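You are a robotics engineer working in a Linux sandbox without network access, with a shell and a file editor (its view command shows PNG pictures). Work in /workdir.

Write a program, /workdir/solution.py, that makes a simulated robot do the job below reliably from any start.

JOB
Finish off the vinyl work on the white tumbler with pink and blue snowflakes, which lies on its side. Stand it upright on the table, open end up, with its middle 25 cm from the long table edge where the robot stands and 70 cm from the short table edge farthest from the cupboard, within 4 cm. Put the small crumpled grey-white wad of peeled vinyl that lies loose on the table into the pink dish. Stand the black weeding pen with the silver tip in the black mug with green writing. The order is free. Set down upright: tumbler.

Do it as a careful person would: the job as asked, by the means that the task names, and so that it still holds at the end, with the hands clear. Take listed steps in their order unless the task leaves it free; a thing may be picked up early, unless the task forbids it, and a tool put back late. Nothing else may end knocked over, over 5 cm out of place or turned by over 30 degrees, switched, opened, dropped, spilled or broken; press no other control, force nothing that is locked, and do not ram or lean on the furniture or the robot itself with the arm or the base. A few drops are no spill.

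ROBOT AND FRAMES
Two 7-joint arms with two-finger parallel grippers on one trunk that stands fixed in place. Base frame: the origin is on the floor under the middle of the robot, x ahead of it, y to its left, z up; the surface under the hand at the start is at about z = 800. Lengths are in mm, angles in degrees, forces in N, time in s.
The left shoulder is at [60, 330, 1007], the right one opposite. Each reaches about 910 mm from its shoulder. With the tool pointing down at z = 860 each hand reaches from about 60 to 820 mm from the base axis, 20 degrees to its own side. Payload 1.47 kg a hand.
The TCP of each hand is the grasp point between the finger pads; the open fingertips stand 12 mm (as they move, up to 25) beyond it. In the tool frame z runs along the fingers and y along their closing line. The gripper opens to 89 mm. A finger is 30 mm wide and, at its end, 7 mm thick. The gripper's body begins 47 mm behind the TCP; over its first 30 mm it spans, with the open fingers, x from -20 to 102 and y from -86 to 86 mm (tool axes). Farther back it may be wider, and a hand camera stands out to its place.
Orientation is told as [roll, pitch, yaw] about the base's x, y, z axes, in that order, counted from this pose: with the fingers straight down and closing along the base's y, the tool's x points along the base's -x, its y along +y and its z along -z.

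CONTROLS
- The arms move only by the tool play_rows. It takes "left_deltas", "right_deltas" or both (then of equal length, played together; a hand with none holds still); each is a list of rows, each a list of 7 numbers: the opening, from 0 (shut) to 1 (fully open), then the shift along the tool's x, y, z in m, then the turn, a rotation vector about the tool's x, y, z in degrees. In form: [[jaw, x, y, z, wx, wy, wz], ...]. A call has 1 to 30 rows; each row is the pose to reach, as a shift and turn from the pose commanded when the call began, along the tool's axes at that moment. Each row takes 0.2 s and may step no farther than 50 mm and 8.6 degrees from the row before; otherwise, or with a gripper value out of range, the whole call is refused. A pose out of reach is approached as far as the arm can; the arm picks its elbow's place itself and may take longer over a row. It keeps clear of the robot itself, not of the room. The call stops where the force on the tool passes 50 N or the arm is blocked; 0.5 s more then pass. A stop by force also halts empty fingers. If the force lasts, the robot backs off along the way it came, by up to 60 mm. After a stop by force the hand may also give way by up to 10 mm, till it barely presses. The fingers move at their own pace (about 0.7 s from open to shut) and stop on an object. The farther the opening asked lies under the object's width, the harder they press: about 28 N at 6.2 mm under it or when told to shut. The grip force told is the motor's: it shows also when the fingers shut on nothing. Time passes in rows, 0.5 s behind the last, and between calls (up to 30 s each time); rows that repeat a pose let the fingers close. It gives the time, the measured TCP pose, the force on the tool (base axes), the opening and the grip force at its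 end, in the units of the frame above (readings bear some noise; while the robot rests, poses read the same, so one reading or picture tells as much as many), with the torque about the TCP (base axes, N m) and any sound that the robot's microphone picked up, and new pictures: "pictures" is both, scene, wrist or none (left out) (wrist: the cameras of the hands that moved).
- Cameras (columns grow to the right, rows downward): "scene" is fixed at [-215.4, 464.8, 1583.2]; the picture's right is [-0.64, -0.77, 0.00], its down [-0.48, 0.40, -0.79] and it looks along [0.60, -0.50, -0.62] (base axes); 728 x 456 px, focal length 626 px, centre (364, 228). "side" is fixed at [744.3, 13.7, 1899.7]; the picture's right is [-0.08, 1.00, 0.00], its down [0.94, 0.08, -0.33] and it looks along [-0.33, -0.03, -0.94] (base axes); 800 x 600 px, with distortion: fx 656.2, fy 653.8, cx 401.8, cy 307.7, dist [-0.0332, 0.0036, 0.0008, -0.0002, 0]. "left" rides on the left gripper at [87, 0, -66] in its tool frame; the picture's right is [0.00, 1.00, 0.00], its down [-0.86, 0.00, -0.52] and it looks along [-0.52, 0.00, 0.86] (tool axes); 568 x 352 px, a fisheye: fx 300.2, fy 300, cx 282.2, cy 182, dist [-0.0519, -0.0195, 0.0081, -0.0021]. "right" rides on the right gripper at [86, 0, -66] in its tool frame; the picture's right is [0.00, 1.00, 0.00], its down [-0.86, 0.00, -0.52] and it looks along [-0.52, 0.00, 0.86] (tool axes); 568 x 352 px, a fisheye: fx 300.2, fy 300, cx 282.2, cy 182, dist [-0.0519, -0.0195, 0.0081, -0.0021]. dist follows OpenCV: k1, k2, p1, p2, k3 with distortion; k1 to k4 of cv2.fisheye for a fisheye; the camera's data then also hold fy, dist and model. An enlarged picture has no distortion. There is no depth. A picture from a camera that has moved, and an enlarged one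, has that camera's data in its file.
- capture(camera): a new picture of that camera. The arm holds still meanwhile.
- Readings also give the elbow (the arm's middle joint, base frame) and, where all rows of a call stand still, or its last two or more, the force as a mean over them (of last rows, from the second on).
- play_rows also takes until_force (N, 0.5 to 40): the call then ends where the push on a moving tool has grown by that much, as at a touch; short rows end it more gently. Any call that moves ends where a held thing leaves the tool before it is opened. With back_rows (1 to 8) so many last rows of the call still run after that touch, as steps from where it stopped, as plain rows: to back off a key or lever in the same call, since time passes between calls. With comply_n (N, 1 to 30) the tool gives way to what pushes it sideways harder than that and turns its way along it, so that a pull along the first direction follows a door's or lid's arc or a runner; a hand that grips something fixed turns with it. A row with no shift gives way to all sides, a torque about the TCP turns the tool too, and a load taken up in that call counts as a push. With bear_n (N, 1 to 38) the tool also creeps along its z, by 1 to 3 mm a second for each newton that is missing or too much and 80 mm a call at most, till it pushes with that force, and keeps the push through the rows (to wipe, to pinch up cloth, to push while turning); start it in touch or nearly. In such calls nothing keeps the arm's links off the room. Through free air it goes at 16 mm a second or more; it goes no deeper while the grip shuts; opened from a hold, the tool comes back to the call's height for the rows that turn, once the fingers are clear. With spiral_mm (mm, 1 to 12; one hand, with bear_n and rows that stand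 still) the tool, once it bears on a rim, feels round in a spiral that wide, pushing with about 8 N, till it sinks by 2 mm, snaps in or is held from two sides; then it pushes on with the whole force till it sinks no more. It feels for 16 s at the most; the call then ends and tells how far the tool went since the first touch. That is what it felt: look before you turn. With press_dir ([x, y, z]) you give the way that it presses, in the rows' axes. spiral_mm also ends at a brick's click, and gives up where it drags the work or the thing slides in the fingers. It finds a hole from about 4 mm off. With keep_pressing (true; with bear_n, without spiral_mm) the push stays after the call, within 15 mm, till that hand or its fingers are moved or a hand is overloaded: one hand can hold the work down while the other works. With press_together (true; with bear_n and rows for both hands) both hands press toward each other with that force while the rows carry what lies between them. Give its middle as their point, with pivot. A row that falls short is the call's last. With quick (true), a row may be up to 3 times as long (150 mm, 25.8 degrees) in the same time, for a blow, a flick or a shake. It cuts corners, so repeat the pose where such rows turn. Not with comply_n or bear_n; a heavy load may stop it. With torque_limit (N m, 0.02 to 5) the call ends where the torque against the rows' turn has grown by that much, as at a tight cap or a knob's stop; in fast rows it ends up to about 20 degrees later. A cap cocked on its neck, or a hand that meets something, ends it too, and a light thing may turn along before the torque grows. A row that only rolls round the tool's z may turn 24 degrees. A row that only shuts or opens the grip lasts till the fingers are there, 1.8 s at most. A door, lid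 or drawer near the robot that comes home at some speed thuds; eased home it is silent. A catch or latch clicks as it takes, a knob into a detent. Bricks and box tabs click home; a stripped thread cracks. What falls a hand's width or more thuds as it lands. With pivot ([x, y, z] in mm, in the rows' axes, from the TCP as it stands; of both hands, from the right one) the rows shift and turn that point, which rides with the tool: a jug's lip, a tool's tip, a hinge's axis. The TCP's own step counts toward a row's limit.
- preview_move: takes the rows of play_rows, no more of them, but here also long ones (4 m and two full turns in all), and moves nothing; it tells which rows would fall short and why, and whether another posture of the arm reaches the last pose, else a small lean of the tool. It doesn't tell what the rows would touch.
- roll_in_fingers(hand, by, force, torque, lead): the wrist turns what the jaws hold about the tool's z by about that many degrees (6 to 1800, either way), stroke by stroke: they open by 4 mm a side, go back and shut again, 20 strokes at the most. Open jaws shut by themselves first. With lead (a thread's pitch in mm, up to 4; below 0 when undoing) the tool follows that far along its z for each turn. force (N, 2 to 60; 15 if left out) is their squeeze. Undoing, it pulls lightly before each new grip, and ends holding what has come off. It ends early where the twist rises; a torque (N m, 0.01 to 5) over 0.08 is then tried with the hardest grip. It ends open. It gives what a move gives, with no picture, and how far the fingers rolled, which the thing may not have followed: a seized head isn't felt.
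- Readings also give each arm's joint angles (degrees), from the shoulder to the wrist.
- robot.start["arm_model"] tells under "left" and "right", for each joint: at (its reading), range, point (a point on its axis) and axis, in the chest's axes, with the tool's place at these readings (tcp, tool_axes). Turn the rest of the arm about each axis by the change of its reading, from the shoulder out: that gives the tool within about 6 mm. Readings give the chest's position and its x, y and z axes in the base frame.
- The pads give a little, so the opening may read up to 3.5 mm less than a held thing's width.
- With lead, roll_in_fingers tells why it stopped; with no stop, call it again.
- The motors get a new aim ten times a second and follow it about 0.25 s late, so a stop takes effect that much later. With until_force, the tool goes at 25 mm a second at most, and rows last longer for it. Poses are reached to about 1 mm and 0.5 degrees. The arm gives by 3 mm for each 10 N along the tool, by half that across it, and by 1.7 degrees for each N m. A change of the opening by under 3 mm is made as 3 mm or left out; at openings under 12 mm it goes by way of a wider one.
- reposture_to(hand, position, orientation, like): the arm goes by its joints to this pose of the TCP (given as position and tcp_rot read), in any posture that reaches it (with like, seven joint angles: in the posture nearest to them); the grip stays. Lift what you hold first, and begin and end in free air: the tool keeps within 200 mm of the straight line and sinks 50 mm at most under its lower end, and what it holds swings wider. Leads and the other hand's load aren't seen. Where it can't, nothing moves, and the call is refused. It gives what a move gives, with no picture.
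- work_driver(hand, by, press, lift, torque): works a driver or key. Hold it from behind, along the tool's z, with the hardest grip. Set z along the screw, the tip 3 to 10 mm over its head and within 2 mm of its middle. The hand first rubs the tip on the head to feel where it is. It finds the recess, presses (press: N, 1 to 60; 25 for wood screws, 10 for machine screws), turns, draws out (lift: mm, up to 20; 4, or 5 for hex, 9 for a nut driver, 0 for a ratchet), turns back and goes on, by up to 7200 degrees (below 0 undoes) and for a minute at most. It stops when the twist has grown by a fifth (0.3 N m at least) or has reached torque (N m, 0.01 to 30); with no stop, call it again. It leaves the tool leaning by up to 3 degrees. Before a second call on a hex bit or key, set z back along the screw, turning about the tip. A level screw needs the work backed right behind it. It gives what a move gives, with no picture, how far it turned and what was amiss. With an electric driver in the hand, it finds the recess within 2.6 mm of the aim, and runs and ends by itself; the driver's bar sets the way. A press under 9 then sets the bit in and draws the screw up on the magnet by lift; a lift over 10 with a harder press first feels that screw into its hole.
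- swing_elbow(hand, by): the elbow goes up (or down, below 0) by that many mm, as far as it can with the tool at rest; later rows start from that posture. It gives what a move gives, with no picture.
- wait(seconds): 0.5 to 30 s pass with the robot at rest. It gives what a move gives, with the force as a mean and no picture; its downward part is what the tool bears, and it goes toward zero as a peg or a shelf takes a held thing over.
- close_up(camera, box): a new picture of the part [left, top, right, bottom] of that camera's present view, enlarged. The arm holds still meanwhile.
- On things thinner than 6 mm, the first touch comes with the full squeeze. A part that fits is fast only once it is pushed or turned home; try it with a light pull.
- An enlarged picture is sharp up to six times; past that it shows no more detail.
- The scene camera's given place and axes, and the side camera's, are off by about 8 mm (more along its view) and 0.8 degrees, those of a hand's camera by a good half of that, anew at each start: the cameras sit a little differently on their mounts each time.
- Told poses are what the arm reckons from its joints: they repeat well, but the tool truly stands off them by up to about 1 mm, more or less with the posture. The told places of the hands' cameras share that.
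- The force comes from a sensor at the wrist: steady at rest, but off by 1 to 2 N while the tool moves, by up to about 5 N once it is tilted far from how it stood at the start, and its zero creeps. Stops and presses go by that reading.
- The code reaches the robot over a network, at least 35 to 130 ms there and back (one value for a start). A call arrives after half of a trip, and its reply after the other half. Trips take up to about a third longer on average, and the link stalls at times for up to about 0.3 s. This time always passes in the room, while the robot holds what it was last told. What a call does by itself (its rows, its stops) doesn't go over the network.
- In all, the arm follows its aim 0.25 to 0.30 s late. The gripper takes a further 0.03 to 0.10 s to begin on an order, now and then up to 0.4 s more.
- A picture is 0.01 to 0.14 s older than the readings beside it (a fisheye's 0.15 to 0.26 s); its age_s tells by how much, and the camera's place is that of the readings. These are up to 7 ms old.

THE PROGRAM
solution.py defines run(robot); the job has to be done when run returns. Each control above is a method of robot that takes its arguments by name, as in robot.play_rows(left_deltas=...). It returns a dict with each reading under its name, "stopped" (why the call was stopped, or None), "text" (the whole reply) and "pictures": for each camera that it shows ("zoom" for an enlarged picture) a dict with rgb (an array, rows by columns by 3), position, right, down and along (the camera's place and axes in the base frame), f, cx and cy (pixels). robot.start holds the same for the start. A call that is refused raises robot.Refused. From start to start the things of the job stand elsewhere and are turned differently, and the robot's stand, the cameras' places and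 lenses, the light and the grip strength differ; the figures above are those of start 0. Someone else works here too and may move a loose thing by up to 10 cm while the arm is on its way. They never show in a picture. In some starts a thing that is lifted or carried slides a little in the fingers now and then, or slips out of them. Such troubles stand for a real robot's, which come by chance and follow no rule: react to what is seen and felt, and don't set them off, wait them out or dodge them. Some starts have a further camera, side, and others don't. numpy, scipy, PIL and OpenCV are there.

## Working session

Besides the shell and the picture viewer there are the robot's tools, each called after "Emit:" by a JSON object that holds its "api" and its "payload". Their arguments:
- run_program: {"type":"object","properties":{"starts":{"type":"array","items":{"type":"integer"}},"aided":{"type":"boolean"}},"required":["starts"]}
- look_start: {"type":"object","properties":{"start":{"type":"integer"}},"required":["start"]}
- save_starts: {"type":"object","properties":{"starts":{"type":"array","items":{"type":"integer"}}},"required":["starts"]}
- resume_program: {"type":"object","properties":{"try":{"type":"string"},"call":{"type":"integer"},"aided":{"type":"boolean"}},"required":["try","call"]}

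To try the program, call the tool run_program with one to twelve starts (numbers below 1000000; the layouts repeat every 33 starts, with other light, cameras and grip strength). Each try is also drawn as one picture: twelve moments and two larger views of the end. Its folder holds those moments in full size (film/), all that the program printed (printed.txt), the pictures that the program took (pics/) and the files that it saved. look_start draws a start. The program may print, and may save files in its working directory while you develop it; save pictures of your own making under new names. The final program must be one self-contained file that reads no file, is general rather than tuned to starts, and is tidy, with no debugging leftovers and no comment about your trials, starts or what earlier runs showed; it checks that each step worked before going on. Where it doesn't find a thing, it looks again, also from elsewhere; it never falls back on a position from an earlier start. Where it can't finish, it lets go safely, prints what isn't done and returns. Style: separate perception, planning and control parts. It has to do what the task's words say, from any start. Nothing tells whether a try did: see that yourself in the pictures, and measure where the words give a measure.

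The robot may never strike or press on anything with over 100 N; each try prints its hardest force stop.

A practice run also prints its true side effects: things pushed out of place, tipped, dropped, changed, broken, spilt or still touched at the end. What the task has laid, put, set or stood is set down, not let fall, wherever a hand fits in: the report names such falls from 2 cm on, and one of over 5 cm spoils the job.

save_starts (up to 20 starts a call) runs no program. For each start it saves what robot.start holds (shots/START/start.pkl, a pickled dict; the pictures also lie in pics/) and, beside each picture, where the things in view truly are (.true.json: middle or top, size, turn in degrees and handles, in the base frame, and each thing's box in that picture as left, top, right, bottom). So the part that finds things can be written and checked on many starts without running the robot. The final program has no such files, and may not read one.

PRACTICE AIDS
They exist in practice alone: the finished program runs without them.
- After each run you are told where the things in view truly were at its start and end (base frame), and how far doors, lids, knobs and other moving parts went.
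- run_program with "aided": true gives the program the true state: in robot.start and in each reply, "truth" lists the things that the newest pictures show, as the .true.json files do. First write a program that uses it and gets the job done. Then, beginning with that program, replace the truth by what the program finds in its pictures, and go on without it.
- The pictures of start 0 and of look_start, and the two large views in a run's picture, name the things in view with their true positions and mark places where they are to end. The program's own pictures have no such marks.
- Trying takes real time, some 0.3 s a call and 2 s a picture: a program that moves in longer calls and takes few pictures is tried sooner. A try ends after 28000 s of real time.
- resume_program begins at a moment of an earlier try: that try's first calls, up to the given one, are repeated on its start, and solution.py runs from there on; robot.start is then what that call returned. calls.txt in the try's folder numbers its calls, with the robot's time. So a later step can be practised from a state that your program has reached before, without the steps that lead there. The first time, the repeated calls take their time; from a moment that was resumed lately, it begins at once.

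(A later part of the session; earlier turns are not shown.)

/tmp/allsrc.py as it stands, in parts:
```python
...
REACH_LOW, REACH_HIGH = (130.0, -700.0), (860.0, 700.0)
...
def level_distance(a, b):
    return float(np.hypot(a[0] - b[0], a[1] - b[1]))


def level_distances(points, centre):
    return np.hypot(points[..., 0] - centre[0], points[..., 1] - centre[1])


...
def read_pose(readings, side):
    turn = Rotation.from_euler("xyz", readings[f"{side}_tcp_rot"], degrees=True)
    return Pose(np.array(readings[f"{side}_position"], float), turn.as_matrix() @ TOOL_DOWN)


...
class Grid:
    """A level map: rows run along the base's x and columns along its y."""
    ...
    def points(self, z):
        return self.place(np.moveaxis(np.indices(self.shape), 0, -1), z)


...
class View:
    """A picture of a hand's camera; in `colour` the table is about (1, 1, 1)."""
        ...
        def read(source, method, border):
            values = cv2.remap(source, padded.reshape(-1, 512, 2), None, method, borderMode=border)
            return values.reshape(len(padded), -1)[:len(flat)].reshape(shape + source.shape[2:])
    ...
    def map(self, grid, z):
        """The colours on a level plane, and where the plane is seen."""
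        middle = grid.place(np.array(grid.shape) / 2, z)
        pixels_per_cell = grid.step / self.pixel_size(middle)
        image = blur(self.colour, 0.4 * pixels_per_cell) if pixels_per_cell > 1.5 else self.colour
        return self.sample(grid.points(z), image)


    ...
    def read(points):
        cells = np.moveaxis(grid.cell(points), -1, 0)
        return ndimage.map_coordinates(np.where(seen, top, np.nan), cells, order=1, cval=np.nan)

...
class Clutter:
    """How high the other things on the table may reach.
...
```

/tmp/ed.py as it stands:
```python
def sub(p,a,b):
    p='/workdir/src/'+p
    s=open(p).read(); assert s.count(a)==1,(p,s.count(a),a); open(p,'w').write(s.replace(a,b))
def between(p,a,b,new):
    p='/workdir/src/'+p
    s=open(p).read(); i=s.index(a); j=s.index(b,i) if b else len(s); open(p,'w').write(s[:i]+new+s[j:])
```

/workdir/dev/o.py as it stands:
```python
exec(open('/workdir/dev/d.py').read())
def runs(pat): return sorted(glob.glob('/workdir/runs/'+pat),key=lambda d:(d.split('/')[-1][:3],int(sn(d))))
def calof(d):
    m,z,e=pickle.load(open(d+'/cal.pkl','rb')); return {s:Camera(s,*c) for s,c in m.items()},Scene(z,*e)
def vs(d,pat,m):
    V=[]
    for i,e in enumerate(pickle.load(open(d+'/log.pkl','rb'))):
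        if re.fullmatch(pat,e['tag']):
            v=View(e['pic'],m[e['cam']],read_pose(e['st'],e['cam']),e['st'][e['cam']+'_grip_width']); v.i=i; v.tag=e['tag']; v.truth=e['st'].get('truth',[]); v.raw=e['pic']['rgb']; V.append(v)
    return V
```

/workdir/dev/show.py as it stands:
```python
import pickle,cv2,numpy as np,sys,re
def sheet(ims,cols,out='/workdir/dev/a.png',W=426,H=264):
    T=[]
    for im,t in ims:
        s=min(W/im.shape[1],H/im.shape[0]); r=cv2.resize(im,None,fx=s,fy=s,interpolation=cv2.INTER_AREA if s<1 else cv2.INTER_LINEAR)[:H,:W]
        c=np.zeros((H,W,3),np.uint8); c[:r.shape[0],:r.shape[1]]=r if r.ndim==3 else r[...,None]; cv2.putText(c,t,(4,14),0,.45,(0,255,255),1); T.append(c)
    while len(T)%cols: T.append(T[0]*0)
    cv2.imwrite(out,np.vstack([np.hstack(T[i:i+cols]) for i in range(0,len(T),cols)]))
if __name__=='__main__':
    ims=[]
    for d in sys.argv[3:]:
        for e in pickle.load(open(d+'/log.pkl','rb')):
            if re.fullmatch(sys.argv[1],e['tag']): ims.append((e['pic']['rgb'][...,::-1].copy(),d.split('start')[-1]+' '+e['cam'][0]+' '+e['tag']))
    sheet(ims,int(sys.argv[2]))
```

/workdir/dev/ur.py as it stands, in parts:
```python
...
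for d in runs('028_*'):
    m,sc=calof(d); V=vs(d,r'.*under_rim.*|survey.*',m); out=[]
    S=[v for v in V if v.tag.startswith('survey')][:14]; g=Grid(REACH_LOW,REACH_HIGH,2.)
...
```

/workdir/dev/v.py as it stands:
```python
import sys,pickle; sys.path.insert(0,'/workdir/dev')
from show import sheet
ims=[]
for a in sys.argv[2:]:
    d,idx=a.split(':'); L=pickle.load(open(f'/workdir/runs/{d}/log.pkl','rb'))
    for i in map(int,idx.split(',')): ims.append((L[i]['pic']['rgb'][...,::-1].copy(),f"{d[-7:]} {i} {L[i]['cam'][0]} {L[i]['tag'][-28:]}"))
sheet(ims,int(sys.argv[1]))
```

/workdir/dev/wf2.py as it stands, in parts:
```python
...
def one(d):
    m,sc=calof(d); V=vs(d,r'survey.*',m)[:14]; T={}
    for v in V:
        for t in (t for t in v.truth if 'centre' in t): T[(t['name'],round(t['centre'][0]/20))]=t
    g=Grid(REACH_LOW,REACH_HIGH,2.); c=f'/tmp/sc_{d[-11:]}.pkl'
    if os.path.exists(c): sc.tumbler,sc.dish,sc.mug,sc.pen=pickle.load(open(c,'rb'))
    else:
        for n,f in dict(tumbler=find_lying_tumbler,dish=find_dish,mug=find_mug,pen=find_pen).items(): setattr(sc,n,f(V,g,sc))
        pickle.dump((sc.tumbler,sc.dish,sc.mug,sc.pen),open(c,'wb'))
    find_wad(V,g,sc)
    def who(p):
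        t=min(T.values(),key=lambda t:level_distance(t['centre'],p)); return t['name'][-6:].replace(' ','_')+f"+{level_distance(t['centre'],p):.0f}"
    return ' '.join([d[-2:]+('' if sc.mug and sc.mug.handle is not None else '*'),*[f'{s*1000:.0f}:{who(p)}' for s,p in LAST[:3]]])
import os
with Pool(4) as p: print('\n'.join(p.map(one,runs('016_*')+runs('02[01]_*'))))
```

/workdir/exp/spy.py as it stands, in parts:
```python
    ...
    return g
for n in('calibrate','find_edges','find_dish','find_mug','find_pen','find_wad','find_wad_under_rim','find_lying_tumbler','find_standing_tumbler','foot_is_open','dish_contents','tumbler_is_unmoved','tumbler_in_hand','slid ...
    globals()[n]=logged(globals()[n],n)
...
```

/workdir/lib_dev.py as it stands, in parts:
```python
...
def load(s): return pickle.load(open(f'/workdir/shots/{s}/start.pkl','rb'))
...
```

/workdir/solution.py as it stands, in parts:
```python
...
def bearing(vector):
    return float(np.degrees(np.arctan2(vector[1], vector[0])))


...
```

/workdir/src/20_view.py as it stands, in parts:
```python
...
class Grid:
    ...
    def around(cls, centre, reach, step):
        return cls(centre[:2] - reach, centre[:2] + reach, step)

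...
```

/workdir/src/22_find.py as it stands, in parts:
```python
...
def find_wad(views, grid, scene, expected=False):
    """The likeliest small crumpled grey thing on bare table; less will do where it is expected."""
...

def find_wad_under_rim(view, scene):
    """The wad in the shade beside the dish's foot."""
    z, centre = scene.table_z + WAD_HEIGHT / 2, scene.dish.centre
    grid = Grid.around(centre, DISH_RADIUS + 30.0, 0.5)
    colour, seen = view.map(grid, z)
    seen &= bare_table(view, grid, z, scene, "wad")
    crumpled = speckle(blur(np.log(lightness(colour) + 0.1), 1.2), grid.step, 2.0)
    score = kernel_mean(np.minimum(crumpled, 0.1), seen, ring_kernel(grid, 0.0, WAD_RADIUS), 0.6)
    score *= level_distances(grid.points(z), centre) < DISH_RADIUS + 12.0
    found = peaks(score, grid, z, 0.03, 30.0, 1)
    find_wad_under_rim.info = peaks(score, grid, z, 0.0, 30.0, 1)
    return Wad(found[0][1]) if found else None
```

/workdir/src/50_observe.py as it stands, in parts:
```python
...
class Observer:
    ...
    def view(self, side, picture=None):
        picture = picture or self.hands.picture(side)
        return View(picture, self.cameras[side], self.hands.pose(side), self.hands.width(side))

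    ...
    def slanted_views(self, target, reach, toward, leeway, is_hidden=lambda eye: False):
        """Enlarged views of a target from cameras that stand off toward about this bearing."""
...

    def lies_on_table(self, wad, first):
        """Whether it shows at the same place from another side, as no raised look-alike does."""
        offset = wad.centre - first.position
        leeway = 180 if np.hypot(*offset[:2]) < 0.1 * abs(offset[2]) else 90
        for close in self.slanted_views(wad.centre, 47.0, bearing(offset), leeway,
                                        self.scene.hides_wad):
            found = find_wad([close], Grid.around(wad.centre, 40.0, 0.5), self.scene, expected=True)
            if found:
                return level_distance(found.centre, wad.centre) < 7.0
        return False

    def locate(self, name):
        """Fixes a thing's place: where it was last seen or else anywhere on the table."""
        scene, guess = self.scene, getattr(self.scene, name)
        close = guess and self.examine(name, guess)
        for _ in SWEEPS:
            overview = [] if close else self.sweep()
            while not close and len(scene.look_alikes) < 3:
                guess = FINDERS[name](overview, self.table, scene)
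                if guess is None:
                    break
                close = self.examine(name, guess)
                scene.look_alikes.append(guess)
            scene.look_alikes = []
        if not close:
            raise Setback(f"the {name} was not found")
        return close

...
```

```bash
cd /workdir; cat src/24_clutter.py; cat > dev/lt.py <<'EOF'
exec(open('/workdir/dev/o.py').read())
from multiprocessing import Pool
cv2.setNumThreads(1)
def one(d):
    out=[]
    try: m,sc=calof(d)
    except Exception: return out
    lines=open(d+'/trace.txt').read().split('\n'); L=pickle.load(open(d+'/log.pkl','rb'))
    def mk(i):
        e=L[i]; return View(e['pic'],m[e['cam']],read_pose(e['st'],e['cam']),e['st'][e['cam']+'_grip_width'])
    first=None; cur=None; wads=[]; seen=set()
    for l in lines:
        k=re.match(r'VIEW (\d+) (\w+) (\S+)',l)
        if k:
            cur=(int(k[1]),k[2],k[3]); w=[np.array(eval(x),float) for x in re.findall(r'wad(\[[^]]*\])',l)]; wads=w or wads; fresh=True; continue
        k=re.match(r'find_wad -> \[([^]]*)\] \(([\d.]+)',l)
        if k and fresh and cur[2].endswith('zoom'):
            p=np.array(k[1].split(),float); fresh=False
            if 'lies_on' not in cur[2]: first=(cur,p,float(k[2])); continue
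            a,b=mk(first[0][0]),mk(cur[0]); s=lambda v,q:(q-v.position)[:2]/(v.position-q)[2]
            e=s(b,p)-s(a,first[1]); dlt=(p-first[1])[:2]
            h=dlt@e/(e@e); ac=abs(dlt[0]*e[1]-dlt[1]*e[0])/np.hypot(*e)
            err=min([level_distance(w,first[1]) for w in wads]+[999])
            key=(tuple(np.round(first[1]/3)),tuple(np.round(p/3)))
            if key in seen: continue
            seen.add(key)
            out.append(f"{'WAD ' if err<16 else 'fake'} {d[-11:]} v{first[0][0]}{first[0][1][0]},{cur[0]}{cur[1][0]} {first[1][:2].round()} sc {first[2]:.2f} d {np.hypot(*dlt):.1f} h {h:.1f} ac {ac:.1f} par {np.hypot(*e):.2f} z {sc.table_z:.1f}")
        elif l.startswith('find_wad'): fresh=False
    return out
with Pool(4) as p: R=sum(p.map(one,runs('02[789]_*')+runs('03*')),[])
print('\n'.join(sorted(R)))
EOF
python3 dev/lt.py
```

```text
class Clutter:
    """How high the other things on the table may reach.

    A place in the air is free once the views see plain table through it.
    """

    LEVELS = (0.0, 15.0, 30.0, 45.0, 60.0, 80.0, 105.0, 135.0, 165.0, 195.0, 225.0)
    TALLEST = 250.0

    def __init__(self, views, scene):
        self.grid, self.table_z = Grid(SURVEY_LOW, SURVEY_HIGH, 6.0), scene.table_z
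        fine = Grid(SURVEY_LOW, SURVEY_HIGH, 2.0)
        plain = [self.plain_table(view, fine, scene) for view in views]
        self.heights = np.full(self.grid.shape, self.TALLEST)
        open_above = np.ones(self.grid.shape, bool)
        for level in self.LEVELS[::-1]:
            points = self.grid.points(scene.table_z + level)
            free, blocked = np.zeros(self.grid.shape), np.zeros(self.grid.shape)
            for view, verdicts in zip(views, plain):
                cells = np.moveaxis(fine.cell(view.behind(points, scene.table_z)), -1, 0)
                verdict = ndimage.map_coordinates(verdicts, cells, order=0)
                free += verdict > 0
                blocked += verdict < 0
            seen_through = (free >= 2) | ((free == 1) & (blocked <= 2))
            open_above &= ~ndimage.binary_opening((free == 0) & (blocked >= 2), np.ones((5, 5)))
            self.heights[seen_through & open_above] = level
        points = self.grid.points(scene.table_z)
        self.heights[scene.inside_table(points) < 12.0] = 0.0
        for thing in scene.things():
            beneath = np.min([thing.distance(points + rise * UP) for rise in (5.0, 30.0)], axis=0)
            self.heights[ndimage.binary_fill_holes(beneath < 22.0)] = 0.0
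        self.heights = ndimage.grey_opening(self.heights, size=(3, 3))
        rises = np.arange(0.0, 400.0, self.grid.step)
        self.gaps = ndimage.distance_transform_edt(
            rises >= self.heights[..., None], sampling=self.grid.step)

    @staticmethod
    def plain_table(view, grid, scene):
        """A map with 1 where the view shows plain table, -1 where else it shows, 0 elsewhere."""
        colour, seen = view.map(grid, scene.table_z)
        points = grid.points(scene.table_z)
        seen &= (scene.inside_table(points) > 6.0) & (view.pixel_size(points) < 3.0)
        smooth = blur(colour, 1.0)
        plain = ((roughness(smooth, grid.step) < 0.016) & (saturation(smooth) < 0.12)
                 & (lightness(smooth) > 0.5))
        plain = cv2.morphologyEx(np.uint8(plain & seen), cv2.MORPH_OPEN, disc(5))
        _, labels, stats, _ = cv2.connectedComponentsWithStats(plain, connectivity=4)
        plain = (plain > 0) & (stats[labels, cv2.CC_STAT_AREA] * grid.step ** 2 > 12000.0)
        foreign = cv2.erode(np.uint8(bare_table(view, grid, scene.table_z, scene, None)), disc(8))
        return np.where(plain, 1, -foreign.astype(np.int8)) * seen

    def distance(self, points):
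        cells = np.c_[self.grid.cell(points), (points[:, 2] - self.table_z) / self.grid.step]
        return ndimage.map_coordinates(self.gaps, cells.T, order=1, mode="nearest")
WAD  029_start42 v135l,137l [ 575. -129.] sc 0.09 d 3.0 h -2.7 ac 0.5 par 1.09 z 799.0
WAD  029_start42 v17r,19r [486. 118.] sc 0.11 d 2.8 h 3.1 ac 0.7 par 0.89 z 799.0
WAD  029_start42 v26l,28l [500.  65.] sc 0.12 d 2.9 h -2.4 ac 2.1 par 0.86 z 799.0
WAD  029_start45 v144l,146l [ 484. -136.] sc 0.09 d 1.6 h -0.7 ac 1.4 par 1.08 z 800.8
WAD  029_start45 v153r,155r [ 484. -140.] sc 0.08 d 5.5 h -0.1 ac 5.5 par 1.09 z 800.8
WAD  029_start45 v37l,39l [399.  63.] sc 0.12 d 0.5 h -0.6 ac 0.0 par 0.88 z 800.8
WAD  029_start50 v120l,128l [382.  74.] sc 0.08 d 3.9 h -4.1 ac 0.2 par 0.95 z 801.7
WAD  029_start50 v17l,19l [278. 201.] sc 0.12 d 3.5 h -3.1 ac 1.1 par 1.10 z 801.7
WAD  029_start50 v215l,219l [385.  70.] sc 0.07 d 5.8 h -5.6 ac 3.0 par 0.89 z 801.7
WAD  030_start41 v114l,116l [248. 267.] sc 0.12 d 4.7 h -3.8 ac 2.5 par 1.05 z 799.4
WAD  030_start41 v17l,19l [248. 267.] sc 0.12 d 6.3 h -4.5 ac 4.3 par 1.03 z 799.4
WAD  030_start41 v24l,26l [246. 273.] sc 0.14 d 7.8 h -7.8 ac 0.0 par 1.01 z 799.4
WAD  030_start41 v50l,56l [244. 281.] sc 0.06 d 26.2 h -24.8 ac 7.5 par 1.01 z 799.4
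WAD  030_start47 v17r,19r [320. 117.] sc 0.12 d 2.7 h 3.0 ac 0.7 par 0.86 z 799.2
WAD  030_start47 v26r,28r [340. 173.] sc 0.11 d 2.5 h 2.7 ac 1.0 par 0.87 z 799.2
WAD  030_start47 v33r,35r [340. 173.] sc 0.11 d 2.7 h 2.3 ac 1.8 par 0.87 z 799.2
WAD  030_start50 v124l,126l [383.  72.] sc 0.12 d 6.2 h 2.1 ac 5.7 par 1.16 z 799.9
WAD  030_start50 v133r,135r [384.  74.] sc 0.07 d 3.2 h -2.8 ac 1.2 par 1.05 z 799.9
WAD  030_start50 v17l,19l [277. 202.] sc 0.12 d 3.4 h -1.8 ac 2.7 par 1.11 z 799.9
WAD  030_start50 v30r,32r [379.  79.] sc 0.05 d 11.0 h -7.7 ac 7.4 par 1.05 z 799.9
WAD  031_start41 v123l,127l [245. 283.] sc 0.07 d 18.6 h -20.9 ac 6.6 par 0.83 z 802.1
WAD  031_start41 v17l,19l [247. 266.] sc 0.12 d 7.8 h -6.4 ac 4.4 par 1.02 z 802.1
WAD  031_start41 v191l,195l [242. 282.] sc 0.07 d 22.7 h -27.5 ac 5.0 par 0.81 z 802.1
WAD  031_start41 v223l,229l [241. 282.] sc 0.07 d 25.2 h -23.9 ac 7.2 par 1.01 z 802.1
WAD  031_start41 v314l,320l [422.  77.] sc 0.05 d 6.4 h -4.9 ac 4.9 par 0.83 z 802.1
WAD  031_start41 v328l,330l [418.  68.] sc 0.11 d 7.5 h -6.4 ac 2.9 par 1.07 z 802.1
WAD  031_start41 v33l,35l [246. 277.] sc 0.14 d 11.2 h -11.2 ac 1.3 par 1.00 z 802.1
WAD  031_start41 v372l,374l [421.  66.] sc 0.11 d 11.6 h -11.0 ac 2.0 par 1.05 z 802.1
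WAD  031_start41 v396r,398r [422.  66.] sc 0.09 d 8.5 h -6.5 ac 6.2 par 0.88 z 802.1
WAD  031_start41 v414l,416l [416.  70.] sc 0.09 d 3.2 h -1.6 ac 2.8 par 0.87 z 802.1
WAD  031_start41 v43l,49l [242. 281.] sc 0.06 d 24.9 h -23.3 ac 7.3 par 1.02 z 802.1
WAD  031_start47 v17r,19r [320. 118.] sc 0.12 d 3.5 h 4.0 ac 0.7 par 0.86 z 799.4
WAD  031_start47 v35r,37r [291. 104.] sc 0.09 d 1.8 h -2.1 ac 0.0 par 0.84 z 799.4
WAD  031_start47 v44r,46r [292. 102.] sc 0.09 d 1.4 h -1.6 ac 0.1 par 0.86 z 799.4
WAD  031_start47 v61r,63r [435. -46.] sc 0.04 d 5.3 h -5.2 ac 3.0 par 0.84 z 799.4
WAD  031_start47 v71l,73l [438. -50.] sc 0.09 d 2.5 h 0.4 ac 2.5 par 1.04 z 799.4
WAD  031_start50 v124l,126l [380.  70.] sc 0.10 d 6.8 h -5.7 ac 3.3 par 1.04 z 801.6
WAD  031_start50 v133r,135r [386.  69.] sc 0.07 d 10.1 h -6.5 ac 7.5 par 1.03 z 801.6
WAD  031_start50 v153l,155l [380.  70.] sc 0.10 d 3.6 h -0.0 ac 3.6 par 1.15 z 801.6
WAD  031_start50 v162l,164l [380.  73.] sc 0.05 d 5.0 h 1.8 ac 4.6 par 1.18 z 801.6
WAD  031_start50 v173l,175l [448. 121.] sc 0.12 d 0.7 h 0.4 ac 0.6 par 0.93 z 801.6
WAD  031_start50 v17l,19l [277. 204.] sc 0.12 d 3.4 h -3.1 ac 0.1 par 1.09 z 801.6
fake 029_start50 v50r,52r [ 666. -651.] sc 0.12 d 10.6 h 8.7 ac 4.1 par 1.12 z 801.7
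fake 031_start50 v58r,60r [ 666. -650.] sc 0.12 d 9.9 h 7.8 ac 4.2 par 1.15 z 801.6
```

```bash
cd /workdir; cat > dev/wf4.py <<'EOF'
exec(open('/workdir/dev/o.py').read())
from multiprocessing import Pool
cv2.setNumThreads(1)
_peaks=peaks
def peaks(score,grid,z,least,apart,count):
    global LAST
    LAST=_peaks(score,grid,z,.025,apart,4); return _peaks(score,grid,z,least,apart,count)
def one(d):
    m,sc=calof(d); V=vs(d,r'survey.*',m)[:14]; T={}
    for v in V:
        for t in (t for t in v.truth if 'centre' in t): T[(t['name'],round(t['centre'][0]/20))]=t
    g=Grid(REACH_LOW,REACH_HIGH,2.); c=f'/tmp/sc_{d[-11:]}.pkl'
    if os.path.exists(c): sc.tumbler,sc.dish,sc.mug,sc.pen=pickle.load(open(c,'rb'))
    else:
        for n,f in dict(tumbler=find_lying_tumbler,dish=find_dish,mug=find_mug,pen=find_pen).items(): setattr(sc,n,f(V,g,sc))
    find_wad(V,g,sc); C=Clutter(V,sc)
    def who(p):
        t=min(T.values(),key=lambda t:level_distance(t['centre'],p)); return t['name'][-6:].replace(' ','_')+f"+{level_distance(t['centre'],p):.0f}"
    def cl(p):
        r=level_distances(C.grid.points(0.),p); return f"[h{C.heights[r<8].mean():.0f} f{(C.heights[(r>22)&(r<45)]>0).mean()*100:.0f}]"
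    return ' '.join([d[-2:],*[f'{s*1000:.0f}:{who(p)}{cl(p)}' for s,p in LAST[:4] if s>.033]])
with Pool(4) as p: print('\n'.join(p.map(one,runs('016_*')+runs('02[01]_*'))))
EOF
python3 dev/wf4.py; python3 dev/v.py 4 031_start50:57,58,59,60
```

```text
16 75:yl_wad+2[h25 f1] 57:el_mug+41[h0 f0]
17 77:yl_wad+3[h15 f0] 46:button+6[h45 f67]
18 72:yl_wad+1[h15 f0]
19 83:yl_wad+1[h0 f0] 58:_cloth+134[h45 f51]
20 63:yl_wad+1[h15 f0] 37:el_mug+43[h0 f0]
21 80:yl_wad+3[h15 f0] 66:el_mug+50[h0 f0] 39:umbler+92[h0 f0]
22 44:yl_wad+2[h15 f0]
18 63:yl_wad+4[h15 f0]
34 79:yl_wad+2[h15 f0] 35:erhang+29[h0 f2]
35 85:yl_wad+0[h15 f0]
36 67:yl_wad+2[h15 f0] 39:erhang+28[h0 f1] 35:button+7[h42 f67]
37 81:yl_wad+1[h15 f0] 34:umbler+90[h0 f6]
38 68:yl_wad+2[h15 f0] 35:erhang+28[h0 f2]
39 85:el_mug+40[h0 f0] 69:erhang+31[h0 f0] 69:yl_wad+1[h15 f0] 35:umbler+94[h0 f0]
40 76:yl_wad+1[h15 f0]
41 75:yl_wad+2[h15 f0]
42 80:yl_wad+1[h15 f0] 38:el_mug+42[h0 f0]
43 86:yl_wad+2[h15 f0]
44 77:erhang+32[h0 f0] 61:yl_wad+2[h15 f0]
45 62:erhang+30[h0 f4] 58:yl_wad+4[h10 f0]
46 81:yl_wad+4[h15 f15] 37:el_mug+42[h0 f0] 33:umbler+92[h0 f6]
47 86:yl_wad+1[h15 f0] 66:erhang+31[h0 f4]
48 69:yl_wad+1[h15 f0]
49 64:yl_wad+1[h25 f1] 49:el_mug+41[h0 f0]
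50 85:yl_wad+4[h15 f0] 60:button+7[h42 f67] 36:erhang+30[h0 f4]
```

View /workdir/dev/a.png

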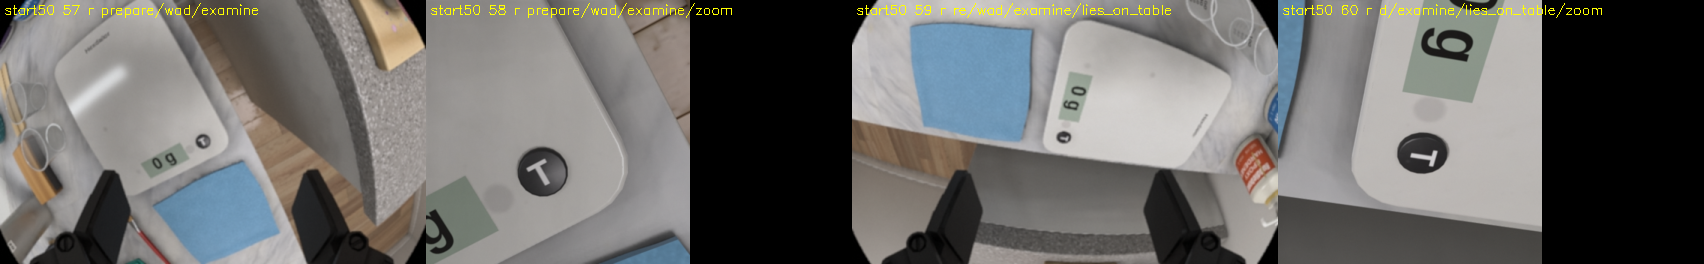

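```bash
cd /workdir; cat > /tmp/e.py <<'EOF'
exec(open('/workdir/dev/ed.py').read())
between('50_observe.py','    def lies_on_table(','    def locate(','''    def lies_on_table(self, wad, first):
        """Whether a look from another side bears out that it is no raised look-alike."""
        scene, offset = self.scene, wad.centre - first.position
        leeway = 180 if np.hypot(*offset[:2]) < 0.1 * abs(offset[2]) else 90
        highest = 1.0 if scene.clutter.surrounds(wad.centre) else 15.0
        for close in self.slanted_views(wad.centre, 47.0, bearing(offset), leeway, scene.hides_wad):
            found = find_wad([close], Grid.around(wad.centre, 40.0, 0.5), scene, expected=True)
            if found:
                return (level_distance(found.centre, wad.centre) < 20.0
                        and parallax_rise(first, wad.centre, close, found.centre) < highest)
        return False

''')
sub('24_clutter.py','''    def distance(self, points):''','''    def surrounds(self, point):
        """Whether much of what is around a point is not bare table."""
        radius = level_distances(self.grid.points(self.table_z), point)
        return (self.heights[(radius > 22.0) & (radius < 45.0)] > 0.0).mean() > 0.35

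    def distance(self, points):''')
sub('22_find.py','''def find_wad_under_rim(''','''def parallax_rise(first, first_place, second, second_place):
    """How far over their level a thing stands that two views put at these places."""
    def slope(view, place):
        return (place - view.position)[:2] / (view.position - place)[2]
    spread = slope(second, second_place) - slope(first, first_place)
    return float((second_place - first_place)[:2] @ spread / (spread @ spread + 1e-3))


def find_wad_under_rim(''')
EOF
python3 /tmp/e.py; sed -i "s/'pen_end_error',/'pen_end_error','parallax_rise',/" exp/spy.py; cat src/*.py exp/spy.py > solution.py; python3 -c "import solution"; cat src/20_view.py src/21_table.py | head -330
```

```text
# ---------------------------------------------------------------------------
# Perception: pictures and maps
# ---------------------------------------------------------------------------

def blur(image, sigma):
    return cv2.GaussianBlur(image.astype(np.float32), (0, 0), sigma)


def masked_blur(image, mask, sigma):
    """Local mean of an image over the pixels of a mask."""
    weight = mask.astype(np.float32)
    if image.ndim == 3:
        return blur(image * weight[..., None], sigma) / (blur(weight, sigma)[..., None] + 1e-6)
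    return blur(image * weight, sigma) / (blur(weight, sigma) + 1e-6)


def ramp(values, low, high):
    """0 at `low`, 1 at `high` and straight between them."""
    return np.clip((values - low) / (high - low), 0.0, 1.0)


def disc(radius):
    return cv2.getStructuringElement(cv2.MORPH_ELLIPSE, (2 * int(radius) + 1,) * 2)


def best_cell(score):
    return np.array(np.unravel_index(np.argmax(score), score.shape))


class Grid:
    """A level map: rows run along the base's x and columns along its y."""

    def __init__(self, low, high, step):
        self.low, self.step = np.array(low[:2], float), float(step)
        self.shape = tuple(int(n) + 1 for n in (np.array(high[:2]) - self.low) / step)

    @classmethod
    def around(cls, centre, reach, step):
        return cls(centre[:2] - reach, centre[:2] + reach, step)

    def at_step(self, step):
        return Grid(self.low, self.place(np.subtract(self.shape, 1), 0.0), step)

    def place(self, cells, z):
        level = self.low + self.step * np.asarray(cells, float)
        return np.concatenate([level, np.full(level.shape[:-1] + (1,), z)], -1)

    def cell(self, points):
        return (np.asarray(points)[..., :2] - self.low) / self.step

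    def points(self, z):
        return self.place(np.moveaxis(np.indices(self.shape), 0, -1), z)


@dataclass
class Camera:
    """What is learnt about a hand's camera.

    `mount` (shift and turn in the tool's axes) corrects its told place and
    `tint` is the colour that it gives to the grey table.
    """
    side: str
    mount: np.ndarray = field(default_factory=lambda: np.zeros(6))
    tint: np.ndarray = None


class View:
    """A picture of a hand's camera; in `colour` the table is about (1, 1, 1)."""

    def __init__(self, picture, camera, tool, opening):
        self.camera, self.tool = camera, tool
        self.height, self.width = picture["rgb"].shape[:2]
        self.focal = np.array([picture["f"], picture.get("fy", picture["f"])], float)
        self.middle = np.array([picture["cx"], picture["cy"]], float)
        self.lens = picture["dist"] if picture.get("model") == "fisheye" else None
        told = np.column_stack([picture[name] for name in ("right", "down", "along")])
        self.told = Pose(np.array(picture["position"], float),
                         Rotation.from_matrix(told).as_matrix())
        self.clear = self.clear_pixels(opening)
        self.colour = self.balanced(picture["rgb"].astype(np.float32) + 2.0)

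    def frame(self, mount=None):
        mount = self.camera.mount if mount is None else mount
        return Pose(self.told.p + self.tool.axes @ mount[:3],
                    turn_about(self.tool.axes @ mount[3:], 1.0) @ self.told.axes)

    @property
    def position(self):
        return self.frame().p

    def pixels(self, points):
        local = self.frame().to_tool(points)
        if self.lens is None:
            scale = 1.0 / np.maximum(local[..., 2], 1e-3)
        else:
            radius = np.hypot(local[..., 0], local[..., 1]) + 1e-9
            angle = np.minimum(np.arctan2(radius, local[..., 2]), 1.4)
            scale = angle * np.polyval([*self.lens[::-1], 1.0], angle ** 2) / radius
        return local[..., :2] * scale[..., None] * self.focal + self.middle

    def rays(self, pixels):
        """Directions in the camera's own axes."""
        flat = (np.asarray(pixels, float) - self.middle) / self.focal
        if self.lens is not None:
            angles = np.linspace(0.0, 1.3, 200)
            radius = np.linalg.norm(flat, axis=-1) + 1e-9
            angle = np.interp(radius, angles * np.polyval([*self.lens[::-1], 1.0], angles ** 2),
                              angles)
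            flat = flat * (np.tan(angle) / radius)[..., None]
        return np.concatenate([flat, np.ones(flat.shape[:-1] + (1,))], -1)

    def ground(self, rays, z, mount=None):
        """Where rays meet a level plane."""
        frame = self.frame(mount)
        rays = rays @ frame.axes.T
        return frame.p + rays * ((z - frame.p[2]) / np.minimum(rays[..., 2:], -1e-3))

    def behind(self, points, z):
        """The places on a level plane that the points hide."""
        rays = points - self.position
        return self.position + rays * ((z - self.position[2]) / np.minimum(rays[..., 2:], -1e-3))

    def pixel_size(self, points):
        return np.linalg.norm(points - self.position, axis=-1) / self.focal[0]

    def clear_pixels(self, opening):
        """Marks what is neither the lens's dark rim nor the camera's own fingers."""
        clear = np.ones((self.height, self.width), np.uint8)
        for sign in (1.0, -1.0):
            for box in finger_boxes(opening):
                outline = self.pixels(self.tool.to_base(box * [1.0, sign, 1.0]))
                outline = np.clip(outline, -2e4, 2e4).astype(np.int32)
                cv2.fillConvexPoly(clear, cv2.convexHull(outline), 0)
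        if self.lens is not None:
            rows, columns = np.indices(clear.shape)
            clear[np.hypot(columns - self.width / 2, rows - self.height / 2) > 282.0] = 0
        return clear

    def balanced(self, rgb):
        """Divides the picture by its commonest light grey, which is the table's."""
        def common_grey(colours, spread):
            light = lightness(colours)
            usable = (light > 0.5 * np.percentile(light, 85)) & (saturation(colours) < spread)
            return np.median(colours[usable] if usable.sum() > 20 else colours, axis=0)
        colours = rgb[self.clear > 0][::7] if self.clear.sum() > 500 else rgb.reshape(-1, 3)
        if self.camera.tint is None:
            grey = common_grey(colours, 0.3)
            self.camera.tint = grey / grey.mean()
        return rgb / (self.camera.tint * common_grey(colours / self.camera.tint, 0.1).mean())

    def sample(self, points, image=None):
        """Values of an image (the colour, if none is given) at points, and where they are seen."""
        pixels = self.pixels(points).astype(np.float32)
        shape, flat = pixels.shape[:-1], pixels.reshape(-1, 2)
        padded = np.full((-(-len(flat) // 512) * 512, 2), -9.0, np.float32)
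        padded[:len(flat)] = np.clip(flat, -9.0, 9e3)

        def read(source, method, border):
            values = cv2.remap(source, padded.reshape(-1, 512, 2), None, method, borderMode=border)
            return values.reshape(len(padded), -1)[:len(flat)].reshape(shape + source.shape[2:])
        values = read(self.colour if image is None else image, cv2.INTER_LINEAR,
                      cv2.BORDER_REPLICATE)
        return values, read(self.clear, cv2.INTER_NEAREST, cv2.BORDER_CONSTANT) > 0

    def map(self, grid, z):
        """The colours on a level plane, and where the plane is seen."""
        middle = grid.place(np.array(grid.shape) / 2, z)
        pixels_per_cell = grid.step / self.pixel_size(middle)
        image = blur(self.colour, 0.4 * pixels_per_cell) if pixels_per_cell > 1.5 else self.colour
        return self.sample(grid.points(z), image)


def finger_boxes(opening):
    """Corners of boxes that cover one finger and its links, in the tool's frame."""
    pad, tip = opening / 2, fingertip_reach(opening)
    return [np.array(list(itertools.product(*spans))) for spans in (
        ((-17.0, 17.0), (pad - 2.5, pad + 10.0), (tip - 55.0, tip + 4.0)),
        ((-17.0, 17.0), (pad - 2.5, pad + 16.0), (tip - 55.0, tip - 11.0)),
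        ((-15.0, 15.0), (pad - 6.0, pad + 23.0), (tip - 60.0, tip - 36.0)),
        ((-15.0, 15.0), (pad - 14.0, pad + 34.0), (tip - 75.0, tip - 48.0)))]


def lightness(colour):
    return colour.mean(axis=-1)


def redness(colour):
    return np.log(colour[..., 0] / colour[..., 1])


def blueness(colour):
    return np.log(colour[..., 2] / colour[..., 1])


def saturation(colour):
    return np.ptp(np.log(colour), axis=-1)


def darkness(colour):
    return ramp(lightness(colour), 0.5, 0.3)
def grain_map(view, grid, z):
    """The fine pattern of the table top, and where it is seen."""
    colour, seen = view.map(grid, z)
    light = np.log(lightness(colour))
    seen &= (light > -0.6) & (saturation(colour) < 0.3)
    seen &= view.pixel_size(grid.points(z)) < 2.2
    return masked_blur(light, seen, 0.9) - masked_blur(light, seen, 5.0), seen


def matched_patches(first, second, grid, z, half=16, reach=9):
    """Places of the same patches in two grain maps, each with a 2 x 2 weight."""
    (pattern, seen), (other, other_seen) = first, second
    usable = cv2.erode(np.uint8(seen & other_seen), np.ones((2 * half + 7,) * 2, np.uint8)) > 0
    wide = half + reach
    for row, column in itertools.product(range(wide, grid.shape[0] - wide, 14),
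                                         range(wide, grid.shape[1] - wide, 14)):
        if not usable[row, column]:
            continue
        score = cv2.matchTemplate(
            other[row - wide:row + wide + 1, column - wide:column + wide + 1],
            pattern[row - half:row + half + 1, column - half:column + half + 1],
            cv2.TM_CCOEFF_NORMED)
        peak = best_cell(score)
        if score.max() < 0.6 or peak.min() == 0 or peak.max() == 2 * reach:
            continue
        top = score[peak[0] - 1:peak[0] + 2, peak[1] - 1:peak[1] + 2]
        cross = (top[2, 2] + top[0, 0] - top[0, 2] - top[2, 0]) / 4
        bend = -np.array([[top[0, 1] - 2 * top[1, 1] + top[2, 1], cross],
                          [cross, top[1, 0] - 2 * top[1, 1] + top[1, 2]]], float)
        if np.linalg.eigvalsh(bend)[0] < 0.01:
            continue
        shift = np.linalg.solve(bend, [(top[2, 1] - top[0, 1]) / 2, (top[1, 2] - top[1, 0]) / 2])
        cell = np.array([row, column])
        yield (grid.place(cell, z), grid.place(cell + peak - reach + shift, z),
               np.linalg.cholesky(bend / (1.05 - score.max())))


def calibrate(views, cameras, z):
    """Corrects the camera mounts so that all views agree on the table; gives its height."""
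    grid = Grid(SURVEY_LOW, SURVEY_HIGH, 2.0)
    maps = [grain_map(view, grid, z) for view in views]
    pairs = []
    for i, j in itertools.combinations(range(len(views)), 2):
        matches = list(matched_patches(maps[i], maps[j], grid, z))
        if matches:
            first, second, weights = map(np.array, zip(*matches))
            pairs.append(((views[i], views[i].rays(views[i].pixels(first))),
                          (views[j], views[j].rays(views[j].pixels(second))), weights))
    if sum(len(weights) for _, _, weights in pairs) < 40:
        return z
    spread = np.r_[[4.0] * 3, [0.45] * 3, [4.0] * 3, [0.45] * 3, 0.4]

    def misses(values, outlier):
        mounts = dict(zip(SIDES, values[:12].reshape(2, 6)))
        height = NOMINAL_TABLE_Z + values[12]

        def ground(view, rays):
            return view.ground(rays, height, mounts[view.camera.side])[:, :2]
        apart = np.concatenate([np.einsum("ni,nij->nj", ground(*first) - ground(*second), weights)
                                for first, second, weights in pairs]).ravel()
        damped = np.sign(apart) * outlier * np.sqrt(np.log1p((apart / outlier) ** 2))
        return np.r_[damped, 2.0 * values / spread]

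    values = np.r_[cameras["left"].mount, cameras["right"].mount, z - NOMINAL_TABLE_Z]
    for outlier in (3.0, 0.6):
        values = least_squares(misses, values, x_scale=spread, args=(outlier,)).x
    for side, mount in zip(SIDES, values[:12].reshape(2, 6)):
        cameras[side].mount = mount
    calibrate.info = (sum(len(pair[2]) for pair in pairs), np.median(np.abs(misses(values,100.))))
    return NOMINAL_TABLE_Z + values[12]


def pooled(views, grid, z, feature):
    """Mean of the maps `feature(view)` gives, nearer views counting more; and where it is seen."""
    total, weights = np.zeros(grid.shape), np.zeros(grid.shape)
    for view in views:
        values, seen = feature(view)
        weight = seen / np.maximum(view.pixel_size(grid.points(z)), 0.8) ** 3
        total += np.where(seen, values, 0.0) * weight
        weights += weight
    return np.float32(total / (weights + 1e-9)), weights > 0.03


def find_edges(views, z):
    """The table's edge at the robot and the one to its left, as (inward normal, offset)."""
    grid = Grid(SURVEY_LOW, SURVEY_HIGH, 2.0)

    def stone(view):
        colour, seen = view.map(grid, z)
        warmth = np.log(colour[..., 0] / colour[..., 2])
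        return ramp(lightness(colour), 0.35, 0.85) * ramp(warmth, 0.4, 0.1), seen
    top, seen = pooled(views, grid, z, stone)

    def read(points):
        cells = np.moveaxis(grid.cell(points), -1, 0)
        return ndimage.map_coordinates(np.where(seen, top, np.nan), cells, order=1, cval=np.nan)

    def step(inward, offsets, along):
        """How clearly the table begins at each offset, on a line through `along`."""
        line = offsets[:, None, None] * inward + along
        inside = np.minimum(read(line + 4.0 * inward), read(line + 25.0 * inward))
        return np.nan_to_num(inside - read(line - 4.0 * inward)).mean(axis=1)

    def middle_of_peak(offsets, scores):
        near = np.abs(offsets - offsets[np.argmax(scores)]) <= 6.0
        return np.average(offsets[near], weights=np.maximum(scores[near], 1e-6) ** 2)

    offsets, along = np.arange(SURVEY_LOW[0], 450.0), np.arange(-500.0, 800.0, 10.0)[:, None]
    trials = [(step(heading(turn), offsets, along * heading(turn + 90.0)), turn)
              for turn in np.arange(-12.0, 12.1, 0.2)]
    scores, turn = max(trials, key=lambda trial: trial[0].max())
    if scores.max() < 0.2:
        return None, None
    ahead, leftward = heading(turn), heading(turn + 90.0)
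    long_edge = (ahead, middle_of_peak(offsets, scores))
    offsets = -np.arange(500.0, SURVEY_HIGH[1])
    scores = step(-leftward, offsets, (long_edge[1] + np.arange(10.0, 400.0, 5.0))[:, None] * ahead)
    find_edges.info = (max(t[0].max() for t in trials), scores.max(), np.max(scores[np.abs(offsets-offsets[np.argmax(scores)])>15]))
    return long_edge, (-leftward, middle_of_peak(offsets, scores)) if scores.max() > 0.15 else None
```

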